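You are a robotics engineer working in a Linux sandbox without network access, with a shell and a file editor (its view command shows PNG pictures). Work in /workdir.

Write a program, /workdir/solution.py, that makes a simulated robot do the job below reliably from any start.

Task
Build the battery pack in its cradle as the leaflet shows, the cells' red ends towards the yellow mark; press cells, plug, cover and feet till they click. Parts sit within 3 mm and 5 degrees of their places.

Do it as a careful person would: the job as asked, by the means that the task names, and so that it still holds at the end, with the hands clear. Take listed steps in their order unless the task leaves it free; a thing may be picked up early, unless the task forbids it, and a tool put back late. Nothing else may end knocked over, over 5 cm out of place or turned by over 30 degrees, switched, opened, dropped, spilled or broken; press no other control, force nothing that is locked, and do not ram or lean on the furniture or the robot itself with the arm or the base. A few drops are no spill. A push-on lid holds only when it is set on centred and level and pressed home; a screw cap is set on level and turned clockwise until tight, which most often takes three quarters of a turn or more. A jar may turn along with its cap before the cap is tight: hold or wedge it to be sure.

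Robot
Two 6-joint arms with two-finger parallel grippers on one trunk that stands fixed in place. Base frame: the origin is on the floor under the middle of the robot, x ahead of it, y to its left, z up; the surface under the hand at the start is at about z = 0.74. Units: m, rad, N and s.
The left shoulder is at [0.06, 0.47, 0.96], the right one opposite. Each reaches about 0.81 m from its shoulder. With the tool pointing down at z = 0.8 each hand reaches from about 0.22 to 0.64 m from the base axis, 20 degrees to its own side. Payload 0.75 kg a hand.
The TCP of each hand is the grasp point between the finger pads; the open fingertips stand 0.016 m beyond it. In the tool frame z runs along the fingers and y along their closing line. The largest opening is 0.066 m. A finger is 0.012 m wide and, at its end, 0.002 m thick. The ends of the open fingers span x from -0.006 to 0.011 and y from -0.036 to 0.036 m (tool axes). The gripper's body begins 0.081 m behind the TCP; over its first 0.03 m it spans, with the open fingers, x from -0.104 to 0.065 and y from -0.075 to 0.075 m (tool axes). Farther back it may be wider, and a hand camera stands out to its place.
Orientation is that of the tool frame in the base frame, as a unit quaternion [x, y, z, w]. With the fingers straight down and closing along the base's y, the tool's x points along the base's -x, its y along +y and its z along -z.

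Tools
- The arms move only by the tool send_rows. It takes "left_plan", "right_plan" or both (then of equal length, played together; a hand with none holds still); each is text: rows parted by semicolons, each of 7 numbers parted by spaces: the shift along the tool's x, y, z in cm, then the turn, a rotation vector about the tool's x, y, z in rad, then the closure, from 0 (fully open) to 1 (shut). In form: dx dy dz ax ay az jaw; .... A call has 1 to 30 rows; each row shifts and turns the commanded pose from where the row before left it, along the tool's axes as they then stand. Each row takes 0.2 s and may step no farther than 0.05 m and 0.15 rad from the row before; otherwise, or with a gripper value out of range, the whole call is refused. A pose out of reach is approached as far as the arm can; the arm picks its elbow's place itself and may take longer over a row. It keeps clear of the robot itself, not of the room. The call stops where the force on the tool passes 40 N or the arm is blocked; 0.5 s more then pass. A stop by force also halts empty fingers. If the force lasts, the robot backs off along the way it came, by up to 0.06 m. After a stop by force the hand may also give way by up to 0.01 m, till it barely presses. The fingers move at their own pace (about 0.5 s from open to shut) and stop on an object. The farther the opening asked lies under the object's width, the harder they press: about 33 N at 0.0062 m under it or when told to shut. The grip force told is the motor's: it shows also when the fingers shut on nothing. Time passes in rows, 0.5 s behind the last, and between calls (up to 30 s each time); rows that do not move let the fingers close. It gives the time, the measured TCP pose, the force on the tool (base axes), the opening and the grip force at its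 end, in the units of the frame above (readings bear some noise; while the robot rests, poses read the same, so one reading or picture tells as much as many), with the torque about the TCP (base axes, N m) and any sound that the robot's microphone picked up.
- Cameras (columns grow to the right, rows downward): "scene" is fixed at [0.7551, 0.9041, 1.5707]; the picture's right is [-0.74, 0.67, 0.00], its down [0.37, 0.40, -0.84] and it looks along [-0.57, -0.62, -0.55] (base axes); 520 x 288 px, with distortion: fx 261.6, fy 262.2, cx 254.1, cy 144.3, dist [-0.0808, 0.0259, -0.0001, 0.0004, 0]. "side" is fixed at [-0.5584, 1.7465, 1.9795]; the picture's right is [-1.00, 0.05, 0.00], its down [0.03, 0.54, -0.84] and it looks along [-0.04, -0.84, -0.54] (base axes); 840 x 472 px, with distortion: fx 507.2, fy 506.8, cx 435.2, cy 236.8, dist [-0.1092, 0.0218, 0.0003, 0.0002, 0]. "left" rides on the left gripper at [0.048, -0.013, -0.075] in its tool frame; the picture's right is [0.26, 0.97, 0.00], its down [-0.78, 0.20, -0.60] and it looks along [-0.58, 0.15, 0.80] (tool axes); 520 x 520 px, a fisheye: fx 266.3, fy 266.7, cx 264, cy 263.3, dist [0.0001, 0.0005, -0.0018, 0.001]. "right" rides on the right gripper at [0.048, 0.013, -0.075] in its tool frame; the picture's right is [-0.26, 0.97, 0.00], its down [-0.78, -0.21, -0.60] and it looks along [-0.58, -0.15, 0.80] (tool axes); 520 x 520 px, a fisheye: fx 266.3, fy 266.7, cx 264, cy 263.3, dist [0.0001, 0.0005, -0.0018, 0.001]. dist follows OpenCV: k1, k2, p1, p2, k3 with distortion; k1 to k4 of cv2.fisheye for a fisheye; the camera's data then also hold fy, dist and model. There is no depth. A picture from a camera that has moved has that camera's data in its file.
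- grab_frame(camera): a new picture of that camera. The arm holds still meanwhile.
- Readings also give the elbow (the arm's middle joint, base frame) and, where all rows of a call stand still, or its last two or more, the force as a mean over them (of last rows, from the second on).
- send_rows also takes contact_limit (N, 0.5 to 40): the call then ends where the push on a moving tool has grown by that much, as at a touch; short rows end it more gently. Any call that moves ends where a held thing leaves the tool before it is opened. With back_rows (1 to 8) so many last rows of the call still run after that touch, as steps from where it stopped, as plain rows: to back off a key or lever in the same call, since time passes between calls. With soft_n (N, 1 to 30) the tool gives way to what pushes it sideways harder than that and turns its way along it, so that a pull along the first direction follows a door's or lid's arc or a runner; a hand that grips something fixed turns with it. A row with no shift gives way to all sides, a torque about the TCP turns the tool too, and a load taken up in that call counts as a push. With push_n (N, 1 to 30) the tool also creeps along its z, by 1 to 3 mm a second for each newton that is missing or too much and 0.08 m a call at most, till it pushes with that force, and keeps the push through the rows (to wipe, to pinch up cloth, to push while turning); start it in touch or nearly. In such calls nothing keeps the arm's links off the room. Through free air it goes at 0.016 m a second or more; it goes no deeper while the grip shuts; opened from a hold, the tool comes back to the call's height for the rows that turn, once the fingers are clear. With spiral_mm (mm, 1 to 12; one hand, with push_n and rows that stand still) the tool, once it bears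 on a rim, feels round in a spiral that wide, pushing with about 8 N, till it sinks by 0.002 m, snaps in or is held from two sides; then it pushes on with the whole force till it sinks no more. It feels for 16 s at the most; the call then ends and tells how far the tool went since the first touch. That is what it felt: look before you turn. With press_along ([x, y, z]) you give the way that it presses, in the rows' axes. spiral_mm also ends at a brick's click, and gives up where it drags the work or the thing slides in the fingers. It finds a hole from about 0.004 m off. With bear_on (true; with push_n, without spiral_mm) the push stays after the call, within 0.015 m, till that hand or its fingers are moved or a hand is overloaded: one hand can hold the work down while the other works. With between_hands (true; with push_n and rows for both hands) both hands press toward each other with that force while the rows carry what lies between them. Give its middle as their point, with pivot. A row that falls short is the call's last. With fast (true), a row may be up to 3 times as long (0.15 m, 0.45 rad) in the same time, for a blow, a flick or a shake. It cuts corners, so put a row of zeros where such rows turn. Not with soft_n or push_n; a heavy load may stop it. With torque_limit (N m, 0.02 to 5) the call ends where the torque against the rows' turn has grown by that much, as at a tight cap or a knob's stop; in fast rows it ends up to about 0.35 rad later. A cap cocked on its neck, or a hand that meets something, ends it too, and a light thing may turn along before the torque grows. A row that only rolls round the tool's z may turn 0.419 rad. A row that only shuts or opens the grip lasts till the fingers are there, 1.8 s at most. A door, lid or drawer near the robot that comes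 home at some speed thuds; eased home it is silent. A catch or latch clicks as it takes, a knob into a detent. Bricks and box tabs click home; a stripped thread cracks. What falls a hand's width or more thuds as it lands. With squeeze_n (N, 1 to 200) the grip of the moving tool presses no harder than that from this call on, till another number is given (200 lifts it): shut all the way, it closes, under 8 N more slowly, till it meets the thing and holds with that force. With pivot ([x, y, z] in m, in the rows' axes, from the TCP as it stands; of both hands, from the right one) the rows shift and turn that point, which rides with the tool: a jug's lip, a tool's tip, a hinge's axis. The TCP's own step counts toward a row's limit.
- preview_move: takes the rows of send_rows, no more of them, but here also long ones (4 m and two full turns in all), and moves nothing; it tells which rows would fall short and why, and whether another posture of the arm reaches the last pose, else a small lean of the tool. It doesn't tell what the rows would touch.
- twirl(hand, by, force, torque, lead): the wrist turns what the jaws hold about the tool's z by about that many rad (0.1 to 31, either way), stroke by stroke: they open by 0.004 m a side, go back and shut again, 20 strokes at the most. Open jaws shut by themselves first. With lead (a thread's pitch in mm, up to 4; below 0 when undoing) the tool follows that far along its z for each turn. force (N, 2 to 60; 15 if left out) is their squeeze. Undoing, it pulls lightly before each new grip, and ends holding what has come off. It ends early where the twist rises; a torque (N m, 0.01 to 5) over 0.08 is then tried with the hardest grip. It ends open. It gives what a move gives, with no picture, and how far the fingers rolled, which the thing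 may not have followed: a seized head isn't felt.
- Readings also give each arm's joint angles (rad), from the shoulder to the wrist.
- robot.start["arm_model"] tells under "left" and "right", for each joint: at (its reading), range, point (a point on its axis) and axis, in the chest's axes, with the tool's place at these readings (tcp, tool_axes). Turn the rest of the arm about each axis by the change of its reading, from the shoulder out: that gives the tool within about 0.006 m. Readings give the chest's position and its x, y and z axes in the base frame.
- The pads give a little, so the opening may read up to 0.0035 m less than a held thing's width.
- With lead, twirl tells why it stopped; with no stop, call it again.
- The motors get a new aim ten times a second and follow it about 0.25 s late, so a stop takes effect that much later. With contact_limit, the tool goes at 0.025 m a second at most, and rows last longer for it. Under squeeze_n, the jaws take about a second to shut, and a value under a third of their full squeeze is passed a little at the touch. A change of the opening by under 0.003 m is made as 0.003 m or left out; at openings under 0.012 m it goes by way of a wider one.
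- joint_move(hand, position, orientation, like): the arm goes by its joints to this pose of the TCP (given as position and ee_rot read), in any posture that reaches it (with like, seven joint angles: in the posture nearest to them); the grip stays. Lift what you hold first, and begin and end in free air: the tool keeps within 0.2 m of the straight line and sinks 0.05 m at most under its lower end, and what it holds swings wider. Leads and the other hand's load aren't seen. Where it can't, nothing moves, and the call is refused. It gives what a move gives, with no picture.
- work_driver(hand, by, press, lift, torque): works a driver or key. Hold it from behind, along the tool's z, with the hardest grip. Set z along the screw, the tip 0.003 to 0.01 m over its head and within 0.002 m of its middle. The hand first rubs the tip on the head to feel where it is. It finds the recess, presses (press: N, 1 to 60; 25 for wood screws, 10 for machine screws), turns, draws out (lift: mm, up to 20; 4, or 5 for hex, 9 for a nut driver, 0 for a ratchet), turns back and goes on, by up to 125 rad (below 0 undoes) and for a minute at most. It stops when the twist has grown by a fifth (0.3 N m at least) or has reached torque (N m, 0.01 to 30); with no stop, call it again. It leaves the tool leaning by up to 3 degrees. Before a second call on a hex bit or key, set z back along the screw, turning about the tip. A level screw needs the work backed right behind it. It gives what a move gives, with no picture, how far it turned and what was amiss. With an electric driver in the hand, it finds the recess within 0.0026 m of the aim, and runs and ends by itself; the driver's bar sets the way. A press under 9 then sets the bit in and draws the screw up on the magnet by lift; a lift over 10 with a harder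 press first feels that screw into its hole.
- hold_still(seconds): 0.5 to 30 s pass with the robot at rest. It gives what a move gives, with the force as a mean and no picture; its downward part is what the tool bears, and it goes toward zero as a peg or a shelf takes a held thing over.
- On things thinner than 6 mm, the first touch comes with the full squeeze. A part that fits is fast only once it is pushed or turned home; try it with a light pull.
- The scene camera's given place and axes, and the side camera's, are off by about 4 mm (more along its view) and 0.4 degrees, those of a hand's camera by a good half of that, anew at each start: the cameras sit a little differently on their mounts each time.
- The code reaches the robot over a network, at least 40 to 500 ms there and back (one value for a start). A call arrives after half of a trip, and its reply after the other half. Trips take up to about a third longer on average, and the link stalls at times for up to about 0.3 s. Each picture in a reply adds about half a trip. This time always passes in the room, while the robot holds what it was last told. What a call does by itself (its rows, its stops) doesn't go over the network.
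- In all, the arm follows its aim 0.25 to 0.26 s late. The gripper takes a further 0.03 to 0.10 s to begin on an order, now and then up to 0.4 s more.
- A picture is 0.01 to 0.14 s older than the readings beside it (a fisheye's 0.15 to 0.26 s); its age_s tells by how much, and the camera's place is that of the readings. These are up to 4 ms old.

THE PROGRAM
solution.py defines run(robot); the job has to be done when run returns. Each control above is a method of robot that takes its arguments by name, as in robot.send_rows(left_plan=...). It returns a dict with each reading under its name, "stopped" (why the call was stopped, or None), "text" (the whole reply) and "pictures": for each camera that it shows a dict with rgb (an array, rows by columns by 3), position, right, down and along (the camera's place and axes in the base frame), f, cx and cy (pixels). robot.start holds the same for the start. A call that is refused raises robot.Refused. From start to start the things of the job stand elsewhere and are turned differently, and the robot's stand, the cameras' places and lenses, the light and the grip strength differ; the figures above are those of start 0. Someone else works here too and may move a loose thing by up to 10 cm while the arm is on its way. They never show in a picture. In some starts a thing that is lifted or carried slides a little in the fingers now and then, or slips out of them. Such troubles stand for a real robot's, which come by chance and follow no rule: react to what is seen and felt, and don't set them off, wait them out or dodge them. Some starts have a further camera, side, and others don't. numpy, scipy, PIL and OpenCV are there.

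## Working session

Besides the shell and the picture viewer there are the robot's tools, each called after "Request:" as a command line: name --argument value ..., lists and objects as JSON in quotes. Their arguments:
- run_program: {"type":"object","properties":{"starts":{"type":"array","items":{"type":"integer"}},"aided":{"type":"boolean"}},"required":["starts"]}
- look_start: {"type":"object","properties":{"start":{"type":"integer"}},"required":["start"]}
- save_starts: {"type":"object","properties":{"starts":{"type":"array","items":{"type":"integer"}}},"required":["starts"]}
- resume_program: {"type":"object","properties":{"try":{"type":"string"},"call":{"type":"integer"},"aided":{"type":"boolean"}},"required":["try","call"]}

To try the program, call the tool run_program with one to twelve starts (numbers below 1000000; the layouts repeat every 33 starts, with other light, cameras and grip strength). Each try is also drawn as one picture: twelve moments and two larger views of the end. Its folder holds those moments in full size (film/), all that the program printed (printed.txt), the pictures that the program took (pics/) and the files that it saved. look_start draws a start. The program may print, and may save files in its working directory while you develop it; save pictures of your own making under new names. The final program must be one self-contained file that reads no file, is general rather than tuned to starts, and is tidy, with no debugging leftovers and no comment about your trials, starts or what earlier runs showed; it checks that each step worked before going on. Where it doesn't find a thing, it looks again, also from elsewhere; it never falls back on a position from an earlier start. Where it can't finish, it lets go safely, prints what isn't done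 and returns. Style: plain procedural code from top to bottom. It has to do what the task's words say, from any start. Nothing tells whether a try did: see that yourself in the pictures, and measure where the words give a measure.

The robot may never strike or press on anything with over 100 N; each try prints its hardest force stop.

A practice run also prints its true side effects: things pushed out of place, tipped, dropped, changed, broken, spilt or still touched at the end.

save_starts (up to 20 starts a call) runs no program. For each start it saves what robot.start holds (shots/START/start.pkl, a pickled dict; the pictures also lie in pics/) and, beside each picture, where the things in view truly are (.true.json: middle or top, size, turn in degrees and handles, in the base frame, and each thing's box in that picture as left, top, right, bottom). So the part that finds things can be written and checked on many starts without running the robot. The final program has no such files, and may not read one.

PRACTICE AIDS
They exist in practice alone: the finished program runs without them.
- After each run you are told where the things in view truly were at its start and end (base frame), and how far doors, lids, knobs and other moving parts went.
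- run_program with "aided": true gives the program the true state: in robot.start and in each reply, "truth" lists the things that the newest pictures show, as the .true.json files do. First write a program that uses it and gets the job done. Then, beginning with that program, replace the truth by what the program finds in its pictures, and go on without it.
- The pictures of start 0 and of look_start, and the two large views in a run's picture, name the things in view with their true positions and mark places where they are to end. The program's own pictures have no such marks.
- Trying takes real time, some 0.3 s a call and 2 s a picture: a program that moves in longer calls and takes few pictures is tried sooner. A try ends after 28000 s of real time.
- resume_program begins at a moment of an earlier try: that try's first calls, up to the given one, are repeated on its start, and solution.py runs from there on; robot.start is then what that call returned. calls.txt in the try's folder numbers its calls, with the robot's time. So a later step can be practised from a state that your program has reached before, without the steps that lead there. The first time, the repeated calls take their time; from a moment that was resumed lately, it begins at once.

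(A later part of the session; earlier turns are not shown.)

Request:
run_program --starts '[172,173,174,175,176,177,179,180,181,183,184,185]'

```text
start 172: the program ran to its end; ended at 898 s after 512 calls; force stops 0; side effects: none; picture: runs/041_start172/film.png
truly, at the start (base frame, m): battery shell middle [0.432, 0.21, 0.747], turned 0.0 degrees; protection board middle [0.373, -0.046, 0.753], turned -96.0 degrees; battery cell middle [0.523, -0.009, 0.755], turned -120.0 degrees; battery cell middle [0.487, -0.305, 0.749], turned -24.0 degrees; battery cell middle [0.363, 0.135, 0.749], turned 32.0 degrees; battery cell middle [0.454, -0.019, 0.755], turned -108.0 degrees; battery cell middle [0.44, 0.082, 0.753], turned -175.0 degrees; battery cell middle [0.501, -0.107, 0.755], turned 120.0 degrees; plug block middle [0.587, -0.358, 0.748], turned 153.0 degrees; battery cover middle [0.387, -0.236, 0.75], turned -2.0 degrees; rubber foot middle [0.344, -0.328, 0.746], turned -101.0 degrees; rubber foot middle [0.413, -0.353, 0.746], turned -160.0 degrees; cell holder middle [0.334, -0.042, 0.745], turned -96.0 degrees; laptop drive middle [0.492, 0.325, 0.795], turned -125.0 degrees; dusty fan middle [0.447, -0.52, 0.746], turned -78.0 degrees; drive holder middle [0.492, 0.325, 0.753], turned -125.0 degrees
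truly, at the end (base frame, m): battery shell middle [0.492, -0.05, 0.753], turned -90.0 degrees; battery cell middle [0.477, 0.029, 0.759], turned -90.0 degrees; battery cell middle [0.477, -0.041, 0.758], turned -89.0 degrees; battery cell middle [0.506, 0.029, 0.758], turned -90.0 degrees; battery cell middle [0.506, -0.041, 0.759], turned -90.0 degrees; battery cell middle [0.507, -0.111, 0.759], turned -89.0 degrees; battery cell middle [0.477, -0.111, 0.759], turned -89.0 degrees; plug block middle [0.492, -0.161, 0.759], turned -91.0 degrees; battery cover middle [0.492, -0.041, 0.763], turned 90.0 degrees; rubber foot middle [0.492, 0.037, 0.777], turned 90.0 degrees; rubber foot middle [0.492, -0.119, 0.777], turned 90.0 degrees; dusty fan middle [0.447, -0.52, 0.746], turned -78.0 degrees; green network lead middle [0.466, 0.465, 0.743]; laptop drive middle [0.492, 0.325, 0.795], turned -125.0 degrees; drive holder middle [0.492, 0.325, 0.753], turned -125.0 degrees; green plug middle [0.542, 0.419, 0.746], turned -90.0 degrees
S1116112 S1116112 sh+ ce+ ce+ ce+ ce+ ce+ ce+ bo+ tips+ pl+ co+ fo+ fo+ S1116112 clicks 10 cpu 88

start 173: the program ran to its end; ended at 2028 s after 996 calls; force stops 13, the hardest at 40 N; side effects: none; picture: runs/041_start173/film.png
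truly, at the start (base frame, m): battery shell middle [0.466, 0.287, 0.747], turned 161.0 degrees; protection board middle [0.383, 0.06, 0.753], turned -93.0 degrees; battery cell middle [0.428, 0.018, 0.749], turned 110.0 degrees; battery cell middle [0.327, -0.195, 0.749], turned -167.0 degrees; battery cell middle [0.444, 0.102, 0.754], turned 168.0 degrees; battery cell middle [0.51, -0.031, 0.755], turned -91.0 degrees; battery cell middle [0.516, 0.131, 0.755], turned 108.0 degrees; battery cell middle [0.56, 0.048, 0.749], turned -129.0 degrees; plug block middle [0.569, -0.029, 0.748], turned 33.0 degrees; battery cover middle [0.434, -0.12, 0.75], turned -3.0 degrees; rubber foot middle [0.538, -0.275, 0.746], turned 140.0 degrees; rubber foot middle [0.55, -0.192, 0.746], turned 32.0 degrees; cell holder middle [0.344, 0.062, 0.745], turned -93.0 degrees; laptop drive middle [0.492, 0.425, 0.795], turned -125.0 degrees; drive holder middle [0.492, 0.425, 0.753], turned -125.0 degrees; leaflet middle [0.721, 0.001, 0.873], turned -93.0 degrees
truly, at the end (base frame, m): battery shell middle [0.434, 0.111, 0.763], turned -99.0 degrees; protection board middle [0.381, 0.056, 0.753], turned -94.0 degrees; battery cell middle [0.421, 0.02, 0.749], turned 112.0 degrees; battery cell middle [0.327, -0.195, 0.749], turned -167.0 degrees; battery cell middle [0.44, 0.048, 0.753], turned 122.0 degrees; battery cell middle [0.451, -0.221, 0.749], turned 165.0 degrees; battery cell middle [0.313, 0.255, 0.749], turned 120.0 degrees; battery cell middle [0.568, 0.104, 0.749], turned -91.0 degrees; plug block middle [0.569, -0.029, 0.748], turned 33.0 degrees; battery cover middle [0.434, -0.12, 0.75], turned -3.0 degrees; rubber foot middle [0.538, -0.275, 0.746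], turned 140.0 degrees; rubber foot middle [0.55, -0.192, 0.746], turned 32.0 degrees; laptop drive middle [0.492, 0.425, 0.795], turned -125.0 degrees; dusty fan middle [0.447, -0.42, 0.746], turned -78.0 degrees; thumb nut middle [0.49, -0.548, 0.781], turned -90.0 degrees; drive holder middle [0.492, 0.425, 0.753], turned -125.0 degrees
Traceback (most recent call last):
  File "solution.py", line 2226, in run
    try: _run(robot)
         ~~~~^^^^^^^
  File "solution.py", line 2081, in run
    undone = build_pack()
  File "solution.py", line 2070, in build_pack
    if not install(kind, seats):
           ~~~~~~~^^^^^^^^^^^^^
  File "solution.py", line 2052, in install
    if not any(fill_from_near(kind, seat) for seat in free) and not bring(kind, free):
                                                                    ~~~~~^^^^^^^^^^^^
  File "solution.py", line 2036, in bring
    put_in(plan, seats[plan['seat']])
    ~~~~~~^^^^^^^^^^^^^^^^^^^^^^^^^^^
  File "solution.py", line 2187, in put_in
    if CUR['bad'] > LIMIT[0]: raise Exception('too many bad puts')
                              ^^^^^^^^^^^^^^^^^^^^^^^^^^^^^^^^^^^^
Exception: too many bad puts
S1116112 anchor spiral STOP anchor spiral STOP anchor spiral anchor spiral slip top- S1114112 sh- anchor spiral STOP anchor spiral slip top- S1115112 sh- anchor spiral STOP anchor spiral STOP anchor spiral STOP STOP STOP anchor spiral STOP top- S1115112 sh- anchor spiral anchor spiral anchor spiral anchor spiral top- S1114112 sh- slip top- S1115112 sh- anchor spiral anchor spiral anchor spiral anchor spiral top- S1114112 sh- anchor spiral anchor spiral anchor spiral anchor spiral top- S1114112 sh- anchor spiral anchor spiral anchor spiral anchor spiral top- S1114112 sh- anchor spiral anchor spiral STOP anchor spiral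 anchor spiral anchor top- S1114112 sh- clicks 0 cpu 238

start 174: the program ran to its end; ended at 696 s after 430 calls; force stops 0; side effects: none; picture: runs/041_start174/film.png
truly, at the start (base frame, m): battery shell middle [0.393, 0.338, 0.747], turned -12.0 degrees; protection board middle [0.312, 0.112, 0.753], turned -92.0 degrees; battery cell middle [0.526, 0.181, 0.749], turned 77.0 degrees; battery cell middle [0.397, 0.137, 0.754], turned -156.0 degrees; battery cell middle [0.352, 0.084, 0.749], turned 50.0 degrees; battery cell middle [0.399, 0.245, 0.749], turned 9.0 degrees; battery cell middle [0.322, -0.227, 0.749], turned 78.0 degrees; battery cell middle [0.545, -0.023, 0.749], turned 54.0 degrees; plug block middle [0.474, -0.194, 0.748], turned -79.0 degrees; battery cover middle [0.359, -0.124, 0.75], turned -6.0 degrees; rubber foot middle [0.364, 0.0, 0.746], turned 2.0 degrees; rubber foot middle [0.568, 0.079, 0.746], turned -66.0 degrees; cell holder middle [0.273, 0.113, 0.745], turned -92.0 degrees; laptop drive middle [0.442, 0.475, 0.795], turned -125.0 degrees; drive holder middle [0.442, 0.475, 0.753], turned -125.0 degrees; leaflet middle [0.714, 0.071, 0.873], turned -91.0 degrees
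truly, at the end (base frame, m): battery shell middle [0.442, 0.1, 0.753], turned -90.0 degrees; battery cell middle [0.456, 0.109, 0.759], turned -90.0 degrees; battery cell middle [0.456, 0.179, 0.759], turned -91.0 degrees; battery cell middle [0.427, 0.109, 0.758], turned -91.0 degrees; battery cell middle [0.456, 0.039, 0.758], turned -90.0 degrees; battery cell middle [0.427, 0.039, 0.758], turned -89.0 degrees; battery cell middle [0.427, 0.179, 0.759], turned -90.0 degrees; plug block middle [0.442, -0.011, 0.759], turned -90.0 degrees; battery cover middle [0.442, 0.109, 0.763], turned -90.0 degrees; rubber foot middle [0.442, 0.187, 0.777], turned -90.0 degrees; rubber foot middle [0.441, 0.031, 0.777], turned -90.0 degrees; laptop drive middle [0.442, 0.475, 0.795], turned -125.0 degrees; thumb nut middle [0.44, -0.498, 0.781], turned -90.0 degrees; dusty fan middle [0.397, -0.37, 0.746], turned -78.0 degrees; clamp bar middle [0.44, -0.528, 0.777], turned -90.0 degrees; thumb nut middle [0.44, -0.558, 0.781], turned -90.0 degrees
S1116112 S1116112 sh+ ce+ ce+ ce+ ce+ ce+ ce+ anchor spiral bo+ pl+ co+ fo+ fo+ S1116112 clicks 10 cpu 67

start 175: the program ran to its end; ended at 1050 s after 524 calls; force stops 1, the hardest at 40 N; side effects: none; picture: runs/041_start175/film.png
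truly, at the start (base frame, m): battery shell middle [0.43, 0.274, 0.747], turned -12.0 degrees; protection board middle [0.346, 0.05, 0.753], turned -89.0 degrees; battery cell middle [0.342, 0.167, 0.753], turned 94.0 degrees; battery cell middle [0.298, 0.109, 0.753], turned 1.0 degrees; battery cell middle [0.376, -0.192, 0.749], turned -134.0 degrees; battery cell middle [0.447, 0.08, 0.755], turned 157.0 degrees; battery cell middle [0.533, -0.014, 0.749], turned -120.0 degrees; battery cell middle [0.446, -0.034, 0.755], turned 102.0 degrees; plug block middle [0.326, -0.119, 0.748], turned 124.0 degrees; battery cover middle [0.478, -0.299, 0.75], turned 13.0 degrees; rubber foot middle [0.47, -0.115, 0.746], turned 91.0 degrees; rubber foot middle [0.241, -0.133, 0.746], turned -55.0 degrees; cell holder middle [0.307, 0.049, 0.745], turned -89.0 degrees; laptop drive middle [0.442, 0.425, 0.795], turned -125.0 degrees; leaflet middle [0.707, 0.116, 0.873], turned -82.0 degrees; drive holder middle [0.442, 0.425, 0.753], turned -125.0 degrees
truly, at the end (base frame, m): battery shell middle [0.441, 0.051, 0.753], turned -90.0 degrees; protection board middle [0.441, 0.06, 0.758], turned 90.0 degrees; battery cell middle [0.427, 0.06, 0.758], turned -91.0 degrees; battery cell middle [0.456, 0.06, 0.758], turned -91.0 degrees; battery cell middle [0.456, 0.13, 0.758], turned -90.0 degrees; battery cell middle [0.427, 0.13, 0.758], turned -91.0 degrees; battery cell middle [0.456, -0.01, 0.759], turned -90.0 degrees; plug block middle [0.441, -0.06, 0.759], turned -90.0 degrees; battery cover middle [0.441, 0.06, 0.763], turned -90.0 degrees; rubber foot middle [0.441, -0.018, 0.777], turned 90.0 degrees; rubber foot middle [0.441, 0.138, 0.777], turned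 90.0 degrees; laptop drive middle [0.442, 0.425, 0.795], turned -125.0 degrees; dusty fan middle [0.397, -0.42, 0.746], turned -78.0 degrees; thumb nut middle [0.44, -0.548, 0.781], turned -90.0 degrees; drive holder middle [0.442, 0.425, 0.753], turned -125.0 degrees; clamp bar middle [0.44, -0.578, 0.777], turned -90.0 degrees
S1116112 S1116112 sh+ ce+ ce+ ce+ ce+ ce+ S1116112 ce+ bo+ anchor spiral pl+ anchor spiral S1116112 co+ anchor spiral fo+ fo+ S1116112 clicks 10 cpu 89

start 176: the program ran to its end; ended at 948 s after 571 calls; force stops 0; side effects: none; picture: runs/041_start176/film.png
truly, at the start (base frame, m): battery shell middle [0.556, 0.183, 0.747], turned 12.0 degrees; protection board middle [0.426, -0.045, 0.753], turned -98.0 degrees; battery cell middle [0.606, -0.032, 0.752], turned -10.0 degrees; battery cell middle [0.538, -0.012, 0.755], turned 78.0 degrees; battery cell middle [0.516, -0.085, 0.755], turned 166.0 degrees; battery cell middle [0.478, 0.057, 0.749], turned -122.0 degrees; battery cell middle [0.407, -0.162, 0.753], turned -62.0 degrees; battery cell middle [0.44, -0.391, 0.749], turned -160.0 degrees; plug block middle [0.634, -0.187, 0.748], turned 176.0 degrees; battery cover middle [0.441, -0.278, 0.75], turned 9.0 degrees; rubber foot middle [0.544, -0.369, 0.746], turned -36.0 degrees; rubber foot middle [0.33, -0.361, 0.746], turned -121.0 degrees; cell holder middle [0.387, -0.039, 0.745], turned -98.0 degrees; dusty fan middle [0.497, -0.52, 0.746], turned -78.0 degrees; laptop drive middle [0.542, 0.325, 0.795], turned -125.0 degrees; drive holder middle [0.542, 0.325, 0.753], turned -125.0 degrees
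truly, at the end (base frame, m): battery shell middle [0.542, -0.05, 0.753], turned -90.0 degrees; protection board middle [0.542, -0.041, 0.758], turned -90.0 degrees; battery cell middle [0.557, -0.111, 0.758], turned -90.0 degrees; battery cell middle [0.528, -0.041, 0.758], turned -90.0 degrees; battery cell middle [0.557, -0.041, 0.758], turned -90.0 degrees; battery cell middle [0.557, 0.029, 0.759], turned -90.0 degrees; battery cell middle [0.528, 0.029, 0.759], turned -91.0 degrees; battery cell middle [0.527, -0.111, 0.758], turned -90.0 degrees; plug block middle [0.542, -0.161, 0.759], turned -90.0 degrees; battery cover middle [0.542, -0.041, 0.763], turned -90.0 degrees; rubber foot middle [0.542, -0.119, 0.777], turned -90.0 degrees; rubber foot middle [0.543, 0.037, 0.777], turned 90.0 degrees; green network lead middle [0.516, 0.465, 0.743]; dusty fan middle [0.497, -0.52, 0.746], turned -78.0 degrees; laptop drive middle [0.542, 0.325, 0.795], turned -125.0 degrees; drive holder middle [0.542, 0.325, 0.753], turned -125.0 degrees
S1116112 S1116112 sh+ ce+ ce+ ce+ anchor spiral ce+ ce+ ce- S1116112 ce+ bo+ anchor spiral pl+ co+ fo+ POP tips+ fo+ S1116112 clicks 10 cpu 92

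start 177: the program ran to its end; ended at 852 s after 489 calls; force stops 0; side effects: none; picture: runs/041_start177/film.png
truly, at the start (base frame, m): battery shell middle [0.398, 0.204, 0.747], turned 9.0 degrees; protection board middle [0.352, -0.016, 0.753], turned -97.0 degrees; battery cell middle [0.517, -0.012, 0.749], turned -165.0 degrees; battery cell middle [0.314, 0.113, 0.753], turned 52.0 degrees; battery cell middle [0.291, -0.109, 0.753], turned -131.0 degrees; battery cell middle [0.512, -0.075, 0.752], turned -12.0 degrees; battery cell middle [0.541, 0.036, 0.749], turned -111.0 degrees; battery cell middle [0.393, -0.003, 0.749], turned 90.0 degrees; plug block middle [0.536, -0.163, 0.748], turned 31.0 degrees; battery cover middle [0.388, -0.232, 0.75], turned 16.0 degrees; rubber foot middle [0.313, -0.362, 0.746], turned -55.0 degrees; rubber foot middle [0.44, -0.327, 0.746], turned -166.0 degrees; laptop drive middle [0.442, 0.375, 0.795], turned -125.0 degrees; cell holder middle [0.313, -0.011, 0.745], turned -97.0 degrees; drive holder middle [0.442, 0.375, 0.753], turned -125.0 degrees; green plug middle [0.492, 0.469, 0.746], turned -90.0 degrees
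truly, at the end (base frame, m): battery shell middle [0.443, 0.0, 0.753], turned -90.0 degrees; protection board middle [0.442, 0.01, 0.758], turned -90.0 degrees; battery cell middle [0.428, 0.079, 0.759], turned -91.0 degrees; battery cell middle [0.457, 0.009, 0.759], turned -90.0 degrees; battery cell middle [0.428, -0.061, 0.759], turned -90.0 degrees; battery cell middle [0.457, -0.061, 0.758], turned -90.0 degrees; battery cell middle [0.428, 0.009, 0.758], turned -90.0 degrees; battery cell middle [0.457, 0.079, 0.759], turned -90.0 degrees; plug block middle [0.443, -0.11, 0.759], turned -89.0 degrees; battery cover middle [0.443, 0.009, 0.763], turned -90.0 degrees; rubber foot middle [0.442, -0.069, 0.777], turned 90.0 degrees; rubber foot middle [0.443, 0.087, 0.777], turned 90.0 degrees; laptop drive middle [0.442, 0.375, 0.795], turned -125.0 degrees; dusty fan middle [0.397, -0.47, 0.746], turned -78.0 degrees; green network lead middle [0.416, 0.515, 0.743]; drive holder middle [0.442, 0.375, 0.753], turned -125.0 degrees
S1116112 S1116112 sh+ ce+ ce+ ce+ ce+ ce+ ce+ bo+ tips+ pl+ anchor spiral co+ S1116112 fo+ fo+ S1116112 clicks 10 cpu 87

start 179: the program ran to its end; ended at 925 s after 554 calls; force stops 0; side effects: none; picture: runs/041_start179/film.png
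truly, at the start (base frame, m): battery shell middle [0.464, 0.21, 0.747], turned -166.0 degrees; protection board middle [0.38, -0.026, 0.753], turned -95.0 degrees; battery cell middle [0.538, -0.047, 0.754], turned -31.0 degrees; battery cell middle [0.448, -0.033, 0.754], turned 3.0 degrees; battery cell middle [0.577, 0.09, 0.749], turned 92.0 degrees; battery cell middle [0.455, -0.192, 0.749], turned -74.0 degrees; battery cell middle [0.431, -0.116, 0.752], turned 145.0 degrees; battery cell middle [0.294, -0.148, 0.752], turned 119.0 degrees; plug block middle [0.358, -0.369, 0.748], turned 124.0 degrees; battery cover middle [0.643, -0.29, 0.75], turned -91.0 degrees; rubber foot middle [0.398, -0.264, 0.746], turned 92.0 degrees; rubber foot middle [0.56, -0.118, 0.746], turned 35.0 degrees; cell holder middle [0.342, -0.022, 0.745], turned -95.0 degrees; laptop drive middle [0.492, 0.375, 0.795], turned -125.0 degrees; dusty fan middle [0.447, -0.47, 0.746], turned -78.0 degrees; drive holder middle [0.492, 0.375, 0.753], turned -125.0 degrees
truly, at the end (base frame, m): battery shell middle [0.492, -0.001, 0.753], turned -90.0 degrees; protection board middle [0.491, 0.008, 0.758], turned -90.0 degrees; battery cell middle [0.477, 0.078, 0.759], turned -89.0 degrees; battery cell middle [0.506, 0.008, 0.758], turned -90.0 degrees; battery cell middle [0.506, 0.078, 0.758], turned -90.0 degrees; battery cell middle [0.506, -0.062, 0.758], turned -90.0 degrees; battery cell middle [0.477, -0.062, 0.758], turned -89.0 degrees; battery cell middle [0.477, 0.008, 0.758], turned -90.0 degrees; plug block middle [0.491, -0.111, 0.759], turned -90.0 degrees; battery cover middle [0.492, 0.008, 0.763], turned -90.0 degrees; rubber foot middle [0.491, -0.07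, 0.777], turned -90.0 degrees; rubber foot middle [0.492, 0.086, 0.777], turned -90.0 degrees; laptop drive middle [0.492, 0.375, 0.795], turned -125.0 degrees; dusty fan middle [0.447, -0.47, 0.746], turned -78.0 degrees; green network lead middle [0.466, 0.515, 0.743]; drive holder middle [0.492, 0.375, 0.753], turned -125.0 degrees
S1116112 S1116112 sh+ slip S1116112 S1116112 ce+ ce+ ce+ ce+ ce+ ce+ bo+ pl+ co+ S1116112 fo+ fo+ S1116112 clicks 10 cpu 108

start 180: the program ran to its end; ended at 979 s after 572 calls; force stops 1, the hardest at 40 N; side effects: none; picture: runs/041_start180/film.png
truly, at the start (base frame, m): battery shell middle [0.447, 0.198, 0.747], turned 0.0 degrees; protection board middle [0.375, -0.078, 0.753], turned -86.0 degrees; battery cell middle [0.563, 0.03, 0.752], turned 24.0 degrees; battery cell middle [0.325, 0.117, 0.749], turned 29.0 degrees; battery cell middle [0.421, -0.164, 0.749], turned -58.0 degrees; battery cell middle [0.507, -0.054, 0.755], turned -110.0 degrees; battery cell middle [0.399, -0.007, 0.749], turned -114.0 degrees; battery cell middle [0.489, -0.341, 0.749], turned 41.0 degrees; plug block middle [0.628, -0.313, 0.748], turned 78.0 degrees; battery cover middle [0.437, -0.255, 0.75], turned 2.0 degrees; rubber foot middle [0.388, -0.364, 0.746], turned -90.0 degrees; rubber foot middle [0.596, -0.104, 0.746], turned -161.0 degrees; laptop drive middle [0.492, 0.325, 0.795], turned -125.0 degrees; cell holder middle [0.336, -0.08, 0.745], turned -86.0 degrees; drive holder middle [0.492, 0.325, 0.753], turned -125.0 degrees; green plug middle [0.542, 0.419, 0.746], turned -90.0 degrees
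truly, at the end (base frame, m): battery shell middle [0.493, -0.05, 0.753], turned -90.0 degrees; protection board middle [0.493, -0.041, 0.758], turned -90.0 degrees; battery cell middle [0.478, -0.041, 0.758], turned -90.0 degrees; battery cell middle [0.508, 0.029, 0.758], turned -90.0 degrees; battery cell middle [0.507, -0.111, 0.758], turned -89.0 degrees; battery cell middle [0.507, -0.041, 0.759], turned -89.0 degrees; battery cell middle [0.478, -0.111, 0.759], turned -90.0 degrees; battery cell middle [0.478, 0.029, 0.758], turned -89.0 degrees; plug block middle [0.493, -0.161, 0.759], turned -90.0 degrees; battery cover middle [0.493, -0.041, 0.763], turned -90.0 degrees; rubber foot middle [0.493, -0.119, 0.777], turned 90.0 degrees; rubber foot middle [0.492, 0.037, 0.777], turned -90.0 degrees; dusty fan middle [0.447, -0.52, 0.746], turned -78.0 degrees; green network lead middle [0.466, 0.465, 0.743]; laptop drive middle [0.492, 0.325, 0.795], turned -125.0 degrees; drive holder middle [0.492, 0.325, 0.753], turned -125.0 degrees
S1116112 S1116112 S1116112 sh+ slip S1116112 ce+ ce+ ce+ ce+ ce+ anchor spiral tips+ ce+ bo+ pl+ co+ fo+ S1116112 fo+ S1116112 clicks 10 cpu 112

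start 181: the program ran to its end; ended at 1651 s after 857 calls; force stops 0; side effects: none; picture: runs/041_start181/film.png
truly, at the start (base frame, m): battery shell middle [0.438, 0.206, 0.747], turned 1.0 degrees; protection board middle [0.36, -0.005, 0.753], turned -85.0 degrees; battery cell middle [0.567, 0.075, 0.749], turned 111.0 degrees; battery cell middle [0.32, 0.268, 0.749], turned 13.0 degrees; battery cell middle [0.437, -0.084, 0.753], turned -163.0 degrees; battery cell middle [0.303, 0.103, 0.753], turned -98.0 degrees; battery cell middle [0.275, -0.212, 0.749], turned -90.0 degrees; battery cell middle [0.553, -0.081, 0.752], turned -36.0 degrees; plug block middle [0.507, -0.323, 0.748], turned -87.0 degrees; battery cover middle [0.457, -0.237, 0.75], turned 5.0 degrees; rubber foot middle [0.424, -0.306, 0.746], turned -143.0 degrees; rubber foot middle [0.557, -0.141, 0.746], turned 170.0 degrees; laptop drive middle [0.492, 0.375, 0.795], turned -125.0 degrees; cell holder middle [0.321, -0.008, 0.745], turned -85.0 degrees; drive holder middle [0.492, 0.375, 0.753], turned -125.0 degrees; leaflet middle [0.73, 0.111, 0.873], turned -99.0 degrees
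truly, at the end (base frame, m): battery shell middle [0.492, 0.0, 0.753], turned -90.0 degrees; battery cell middle [0.478, 0.079, 0.758], turned -90.0 degrees; battery cell middle [0.506, 0.009, 0.758], turned -90.0 degrees; battery cell middle [0.506, -0.061, 0.758], turned -90.0 degrees; battery cell middle [0.507, 0.079, 0.758], turned -91.0 degrees; battery cell middle [0.477, 0.009, 0.758], turned -91.0 degrees; battery cell middle [0.477, -0.061, 0.758], turned -90.0 degrees; plug block middle [0.492, -0.111, 0.759], turned -92.0 degrees; battery cover middle [0.492, 0.009, 0.763], turned -90.0 degrees; rubber foot middle [0.492, -0.069, 0.789], turned 91.0 degrees; rubber foot middle [0.492, -0.069, 0.777], turned 90.0 degrees; laptop drive middle [0.492, 0.375, 0.795], turned -125.0 degrees; leaflet middle [0.73, 0.111, 0.873], turned -99.0 degrees; drive holder middle [0.492, 0.375, 0.753], turned -125.0 degrees; green plug middle [0.542, 0.469, 0.746], turned -90.0 degrees; cell holder middle [0.321, -0.008, 0.745], turned -85.0 degrees
Traceback (most recent call last):
  File "solution.py", line 2226, in run
    try: _run(robot)
         ~~~~^^^^^^^
  File "solution.py", line 2081, in run
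    undone = build_pack()
  File "solution.py", line 2070, in build_pack
    if not install(kind, seats):
           ~~~~~~~^^^^^^^^^^^^^
  File "solution.py", line 2053, in install
    look_around()
    ~~~~~~~~~~~^^
  File "solution.py", line 1608, in look_around
    survey(overview())
    ~~~~~~^^^^^^^^^^^^
  File "solution.py", line 2213, in survey
    if CUR['surveys'] > LIMIT[1]: raise Exception('too many surveys')
                                  ^^^^^^^^^^^^^^^^^^^^^^^^^^^^^^^^^^^
Exception: too many surveys
S1116112 S1116112 S1116112 sh+ ce+ S1116112 ce+ ce+ ce+ ce+ ce+ bo+ anchor spiral tips+ pl+ anchor spiral co+ S1116111 fo- close- anchor spiral fo+ close- S1116111 close- S1116111 close- S1116111 close- S1116111 close- S1116111 close- S1116111 close- S1116111 close- S1116111 close- S1116111 close- S1116111 close- S1116111 close- S1116111 clicks 9 cpu 180

start 183: the program ran to its end; ended at 502 s after 217 calls; force stops 0; side effects: none; picture: runs/041_start183/film.png
truly, at the start (base frame, m): battery shell middle [0.509, 0.236, 0.747], turned 174.0 degrees; protection board middle [0.442, 0.0, 0.753], turned -90.0 degrees; battery cell middle [0.523, 0.049, 0.755], turned -56.0 degrees; battery cell middle [0.422, 0.134, 0.749], turned 1.0 degrees; battery cell middle [0.57, 0.181, 0.749], turned 153.0 degrees; battery cell middle [0.616, -0.147, 0.749], turned 52.0 degrees; battery cell middle [0.342, -0.037, 0.749], turned 91.0 degrees; battery cell middle [0.643, -0.319, 0.749], turned -85.0 degrees; plug block middle [0.453, -0.361, 0.748], turned 12.0 degrees; battery cover middle [0.501, -0.208, 0.75], turned 0.0 degrees; rubber foot middle [0.421, -0.152, 0.746], turned 168.0 degrees; rubber foot middle [0.544, -0.307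, 0.746], turned -26.0 degrees; cell holder middle [0.403, 0.0, 0.745], turned -90.0 degrees; laptop drive middle [0.542, 0.375, 0.795], turned -125.0 degrees; drive holder middle [0.542, 0.375, 0.753], turned -125.0 degrees; leaflet middle [0.778, 0.119, 0.873], turned -95.0 degrees
truly, at the end (base frame, m): battery shell middle [0.509, 0.236, 0.747], turned 174.0 degrees; protection board middle [0.442, 0.0, 0.753], turned -90.0 degrees; battery cell middle [0.335, 0.176, 0.749], turned 59.0 degrees; battery cell middle [0.422, 0.134, 0.749], turned 1.0 degrees; battery cell middle [0.57, 0.181, 0.749], turned 153.0 degrees; battery cell middle [0.616, -0.147, 0.749], turned 52.0 degrees; battery cell middle [0.342, -0.037, 0.749], turned 91.0 degrees; battery cell middle [0.643, -0.319, 0.749], turned -85.0 degrees; plug block middle [0.453, -0.361, 0.748], turned 12.0 degrees; battery cover middle [0.501, -0.208, 0.75], turned 0.0 degrees; rubber foot middle [0.421, -0.152, 0.746], turned 168.0 degrees; rubber foot middle [0.544, -0.307, 0.746], turned -26.0 degrees; dusty fan middle [0.497, -0.47, 0.746], turned -78.0 degrees; laptop drive middle [0.542, 0.375, 0.795], turned -125.0 degrees; green network lead middle [0.516, 0.515, 0.743]; drive holder middle [0.542, 0.375, 0.753], turned -125.0 degrees
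Not done: the shell, the far row of cells, the near row of cells, the board, the plug, the cover, the feet.
S1116112 S1116112 S1116112 S1116112 S1116112 S1116112 S1116112 S1116112 S1116112 S1116112 S1116112 S1116112 S1116112 S1116112 clicks 0 cpu 213

start 184: the program ran to its end; ended at 800 s after 462 calls; force stops 0; side effects: none; picture: runs/041_start184/film.png
truly, at the start (base frame, m): battery shell middle [0.393, 0.158, 0.747], turned 175.0 degrees; protection board middle [0.354, -0.034, 0.753], turned -90.0 degrees; battery cell middle [0.541, -0.153, 0.754], turned -150.0 degrees; battery cell middle [0.447, 0.072, 0.749], turned -149.0 degrees; battery cell middle [0.356, -0.222, 0.749], turned 104.0 degrees; battery cell middle [0.435, -0.129, 0.753], turned 152.0 degrees; battery cell middle [0.588, -0.286, 0.749], turned -43.0 degrees; battery cell middle [0.594, -0.094, 0.749], turned 59.0 degrees; plug block middle [0.564, -0.387, 0.748], turned -135.0 degrees; battery cover middle [0.392, -0.393, 0.75], turned -87.0 degrees; rubber foot middle [0.435, -0.196, 0.746], turned -128.0 degrees; rubber foot middle [0.46, -0.475, 0.746], turned 20.0 degrees; cell holder middle [0.315, -0.035, 0.745], turned -90.0 degrees; laptop drive middle [0.492, 0.275, 0.795], turned -125.0 degrees; drive holder middle [0.492, 0.275, 0.753], turned -125.0 degrees; dusty fan middle [0.447, -0.57, 0.746], turned -78.0 degrees
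truly, at the end (base frame, m): battery shell middle [0.492, -0.1, 0.753], turned -90.0 degrees; protection board middle [0.492, -0.091, 0.758], turned 90.0 degrees; battery cell middle [0.507, -0.091, 0.759], turned -89.0 degrees; battery cell middle [0.477, -0.021, 0.758], turned -91.0 degrees; battery cell middle [0.506, -0.021, 0.759], turned -90.0 degrees; battery cell middle [0.506, -0.161, 0.758], turned -90.0 degrees; battery cell middle [0.477, -0.091, 0.758], turned -89.0 degrees; battery cell middle [0.478, -0.161, 0.759], turned -90.0 degrees; plug block middle [0.492, -0.21, 0.759], turned -90.0 degrees; battery cover middle [0.492, -0.091, 0.763], turned 90.0 degrees; rubber foot middle [0.492, -0.169, 0.777], turned -90.0 degrees; rubber foot middle [0.492, -0.013, 0.777], turned -90.0 degrees; green network lead middle [0.466, 0.415, 0.743]; dusty fan middle [0.447, -0.57, 0.746], turned -78.0 degrees; laptop drive middle [0.492, 0.275, 0.795], turned -125.0 degrees; drive holder middle [0.492, 0.275, 0.753], turned -125.0 degrees
S1116112 S1116112 sh+ ce+ stall ce+ ce+ ce+ ce+ ce+ bo+ anchor spiral pl+ co+ fo+ fo+ S1116112 clicks 10 cpu 75

start 185: the program ran to its end; ended at 1006 s after 513 calls; force stops 1, the hardest at 40 N; side effects: none; picture: runs/041_start185/film.png
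truly, at the start (base frame, m): battery shell middle [0.415, 0.121, 0.747], turned 20.0 degrees; protection board middle [0.404, -0.127, 0.753], turned -89.0 degrees; battery cell middle [0.47, -0.154, 0.755], turned -48.0 degrees; battery cell middle [0.492, -0.027, 0.755], turned -11.0 degrees; battery cell middle [0.528, -0.102, 0.755], turned 93.0 degrees; battery cell middle [0.355, -0.01, 0.753], turned 134.0 degrees; battery cell middle [0.285, -0.328, 0.749], turned -78.0 degrees; battery cell middle [0.572, -0.229, 0.749], turned -163.0 degrees; plug block middle [0.611, -0.353, 0.748], turned -137.0 degrees; battery cover middle [0.437, -0.305, 0.75], turned 2.0 degrees; rubber foot middle [0.543, -0.376, 0.746], turned -101.0 degrees; rubber foot middle [0.296, -0.434, 0.746], turned -101.0 degrees; dusty fan middle [0.447, -0.57, 0.746], turned -78.0 degrees; cell holder middle [0.365, -0.127, 0.745], turned -89.0 degrees; thumb nut middle [0.49, -0.698, 0.781], turned -90.0 degrees; laptop drive middle [0.492, 0.275, 0.795], turned -125.0 degrees
truly, at the end (base frame, m): battery shell middle [0.492, -0.1, 0.753], turned -90.0 degrees; protection board middle [0.492, -0.091, 0.758], turned -90.0 degrees; battery cell middle [0.506, -0.161, 0.758], turned -89.0 degrees; battery cell middle [0.477, -0.161, 0.758], turned -90.0 degrees; battery cell middle [0.506, -0.091, 0.759], turned -90.0 degrees; battery cell middle [0.506, -0.021, 0.759], turned -90.0 degrees; battery cell middle [0.477, -0.091, 0.758], turned -89.0 degrees; battery cell middle [0.477, -0.021, 0.758], turned -89.0 degrees; plug block middle [0.492, -0.211, 0.759], turned -90.0 degrees; battery cover middle [0.492, -0.091, 0.763], turned -90.0 degrees; rubber foot middle [0.492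, -0.169, 0.777], turned -89.0 degrees; rubber foot middle [0.492, -0.013, 0.777], turned 89.0 degrees; green network lead middle [0.466, 0.415, 0.743]; dusty fan middle [0.447, -0.57, 0.746], turned -78.0 degrees; laptop drive middle [0.492, 0.275, 0.795], turned -125.0 degrees; drive holder middle [0.492, 0.275, 0.753], turned -125.0 degrees
S1116112 anchor spiral S1116112out sh- anchor spiral S1116112 sh+ ce+ ce+ ce+ ce+ ce+ ce+ bo+ pl+ co+ fo+ fo+ S1116112 clicks 10 cpu 90
```

```bash
cd /workdir; cut -c1-140 runs/041_start173/notes.txt | head -90; echo; grep PLAN runs/041_start183/notes.txt | head -4
```

```text
[75|11] SURVEY 1116112
[75|11] PLAN cell left spot cost 1.6 lean 1 0 from [518.1 130.1 754.5] to [315. 255. 749.]
[100|12]  track True [ 0.1  0.3 -0.5 -0.   0.5 -0.1] 85 1.00
[102|12]  settle [0.1 0.3 0.8] [ 0.2  0.2 -0.1]
[102|13]  track True [ 0.2  0.3 -0.1 -0.   0.1 -0. ] 82 0.96
[103|13]  settle [ 0.7 -0.9  1.5] [-0.2 -0.1 -0. ]
[105|13]  settle [0.3 0.1 0.3] [ 0.   0.1 -0.1]
[108|14]  grip True [-0.3 -0.1  0.9  0.  -0.1  0.2] [(49, 0.94), (49, 0.94)] w 17.0
[108|14] TAKE True [ 4.5  0.1 -4.3 -4.2  0.2 -2.9]
[112|15]  grip True [ 0.1 -0.   0.1 -0.  -0.3 -0. ] [(49, 0.94), (49, 0.94)] w 17.0
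[118|15]  jaw 40.0 40.0
[121|16]  track True [-1.5 -0.  -0.2 -0.  -0.3  0.2] 82 0.96
[121|16] PLAN cell left spot cost 1.8 lean 9 0 from [445.5 101.  752.9] to [405. 225. 749.]
[132|17]  track True [ 0.1 -0.4  0.4  0.   0.4  0.1] 74 0.87
[134|17]  settle [ 0.9 -0.8  0.7] [-0.2  0.  -0.2]
[134|18]  track True [0.5 0.1 0.5 0.  0.2 0. ] 74 0.87
[135|18]  settle [0.  0.4 0.8] [-0.1 -0.  -0. ]
[137|18]  settle [-1.8  1.7 -1.2] [0.5 0.5 0.1]
[140|19]  grip True [-2.1  0.1 -0.2 -0.   1.6  0.1] [(31, 0.57), (50, 0.89)] w 17.0
[140|19] TAKE True [-1.6 -0.1 -4.1  7.  -0.1 -2.4]
[145|20]  grip True [ 0.   0.  -2.2 -0.  -3.1 -0. ] [(40, 0.73), (55, 0.98)] w 17.0
[152|20]  jaw 40.0 40.0
[154|21]  track True [ 0.9 -1.1 -0.3  0.   0.6 -0.3] 84 0.99
[154|21] PLAN cell right spot cost 2.8 lean 13 6 from [511.4 -33.4 753.3] to [ 450. -225.  749.]
[169|22]  track True [ 0.2 -0.9 -0.5  0.   0.2  0.1] 82 1.00
[170|22]  settle [ 0.1 -0.  -0.7] [-0.1  0.2  0.1]
[170|23]  track True [-0.7  0.5  1.3 -0.   0.9 -0. ] 83 0.98
[173|23]  settle [ 0.3 -0.8 -1.1] [0.1 0.3 0.2]
[175|23]  settle [-0.6  0.1 -0.2] [-0.1 -0.1 -0.1]
[178|24]  grip True [ 1.5 -0.1  1.4  0.  -0.4  0.4] [(27, 0.51), (50, 0.94)] w 17.0
[178|24] TAKE True [-5.9  0.1 -4.9  2.9  0.1 -4.5]
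[188|25]  grip True [ 0.1 -0.1  0.   0.   0.7 -0.3] [(49, 0.94), (50, 0.98)] w 17.0
[194|25]  jaw 40.0 40.0
[197|26]  track True [-1.3 -3.5 -0.4 -0.   0.8 -0.1] 84 0.99
[197|26] PLAN cell left spot cost 2.9 lean 24 13 from [560.1  48.2 748.6] to [570. 105. 749.]
[217|27]  track True [-0.  -0.9  0.1 -0.   0.7  0.2] 74 0.87
[219|27]  settle [-0.   0.8 -0.5] [ 0.   0.4 -0.2]
[219|28]  track True [ 0.2 -0.2  0.3 -0.   0.   0.1] 78 0.92
[220|28]  settle [-0.4  0.1  0.7] [-0.1 -0.2  0.2]
[222|28]  settle [ 0.1  0.2 -0. ] [0.4 0.2 0.2]
[224|28]  jaw 23.0 23.6
[228|29]  grip True [-0.5  0.2 -0.2 -0.   0.4  0.8] [(44, 0.86), (46, 0.88)] w 17.0
[228|29] TAKE True [-9.1 -0.  -4.5 -0.6 -0.2 -2.2]
[232|30]  grip True [-0.  -0.  -0.   0.   0.1 -0.1] [(44, 0.86), (46, 0.88)] w 17.0
[238|30]  jaw 40.0 40.0
[241|31]  track True [ 2.1 -0.4  0.3  0.   1.6 -0.5] 78 0.92
[241|31] PLAN shell left seat0 cost 0.1 lean 5 6 from [476.6 282.3 740.5] to [494.   57.8 744.8]
[246|32]  track True [-0.3 -0.6 -0.5 -0.7 -0.4  0.1] 238 1.00
[248|32]  settle [-0.6  1.1 -0.3] [-0.   0.5  0.1]
[248|33]  track True [ 0.   0.2  0.3 -0.2  0.1 -0. ] 212 1.00
[249|33]  settle [ 1.2 -0.1  1.6] [-0.1  0.  -0.2]
[251|33]  settle [ 0.  -1.3  0.5] [ 0.1  0.1 -0.2]
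[254|34]  grip True [-0.6 -0.1 -0.4 -0.   0.2  0. ] [(184, 1.0), (184, 1.0)] w 57.3
[254|34] TAKE True [ 4.6  0.1  2.1 -4.2  0.1  2.5]
[259|35]  grip True [ -4.7  -0.1  -3.4  -0.6 -11.9  -0.8] [(22, 0.12), (111, 0.62)] w 57.0
[259|35]  station [-0.3 -0.4  0.2  0.   0.1 -0.1] play [0. 0. 0.] [(67, 0.89)]
[265|35]  settle [-3.   6.9  8. ] [-0.7 -1.1 -0.9]
[265|36]  grip False [0. 0. 0. 0. 0. 0.] [(29, 0.16), (74, 0.35)] w 57.0
[265|36]  station [-0.  -0.6 -0.2 -0.   0.  -0. ] play [0. 0. 0.] [(37, 1.0)]
[271|36]  settle [-4.5  8.1  7.3] [-0.3 -0.6 -1.2]
[274|36]   push 3 [-7.4 -6.  12.8] 20.1
[276|36]   push 8 [-7.5 -6.1 12.9] 17.0
[279|36]   FELT stopped in row 2 (left hand): the force on the tool passed its limit at 40 N (the readings are from after the stop); the com
[279|36]   SAID the left tool went since the first touch: [-0.0003, 0.0002, 0.0019]
[279|36] ANCHOR left [486.2  62.2 780.6]
[280|36]   push spiral [-7.3 -7.  13.1] 0
[281|36]   push 3 [-7.4 -7.  12.8] 20.3
[282|36]   STOP stopped in row 3 (left hand): the force on the tool passed its limit at 40 N (the readings are from after the stop); the com
[282|36]   push 8 [-7.3 -7.  14.4] -1.0
[285|36] LOWER False clicks 0
[285|37]  grip False [0. 0. 0. 0. 0. 0.] [(61, 0.33), (87, 0.4)] w 57.3
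[285|37]  station [-0.  -0.4 -0.1 -0.   0.  -0.1] play [0. 0. 0.] [(35, 0.95)]
[291|37]  settle [-5.3  8.1  5.6] [-0.4 -0.6 -1.5]
[291|38]  grip False [0. 0. 0. 0. 0. 0.] [(50, 0.27), (83, 0.39)] w 57.3
[291|38]  station [-0.  -0.7 -0.2 -0.   0.  -0.1] play [0. 0. 0.] [(32, 0.86)]
[297|38]  settle [-6.8  6.   4.3] [-0.6 -0.5 -0.3]
[300|38]   push 3 [-5.4 -6.4 14.7] 9.5
[302|38]   push 8 [-5.2 -6.2 14.7] 9.4
[319|38]   SAID the left tool went since the first touch: [0.0023, 0.0011, -0.0019]
[319|38] ANCHOR left [489.1  61.2 778.4]
[320|38]   push spiral [-7.1 -5.6 12.8] 0
[321|38]   push 3 [-7.5 -6.4 12.8] 3.1
[322|38]   push 8 [-7.7 -6.8 12.8] 2.4
[325|38]   STOP stopped in row 3 (left hand): the force on the tool passed its limit at 40 N (the readings are from after the stop); the com
[325|38] LOWER False clicks 0
[325|39]  grip False [0. 0. 0. 0. 0. 0.] [(55, 0.3), (93, 0.44)] w 57.3
[325|39]  station [-0.  -0.2 -0.1 -0.   0.  -0. ] play [0. 0. 0.] [(31, 0.84)]
[331|39]  settle [-18.8   3.    0.3] [-0.1  1.3  0.4]
[331|40]  grip False [0. 0. 0. 0. 0. 0.] [(38, 0.21), (82, 0.44)] w 57.7
[331|40]  station [-0.4 -0.7  0.3  0.   0.2 -0.1] play [0. 0. 0.] [(27, 0.93)]

[78|11] PLAN cell left spot cost 3.1 lean 15 11 from [523.5  53.8 753. ] to [345. 180. 749.]
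[128|16] PLAN shell none
[161|24] PLAN shell none
[190|32] PLAN shell none
```

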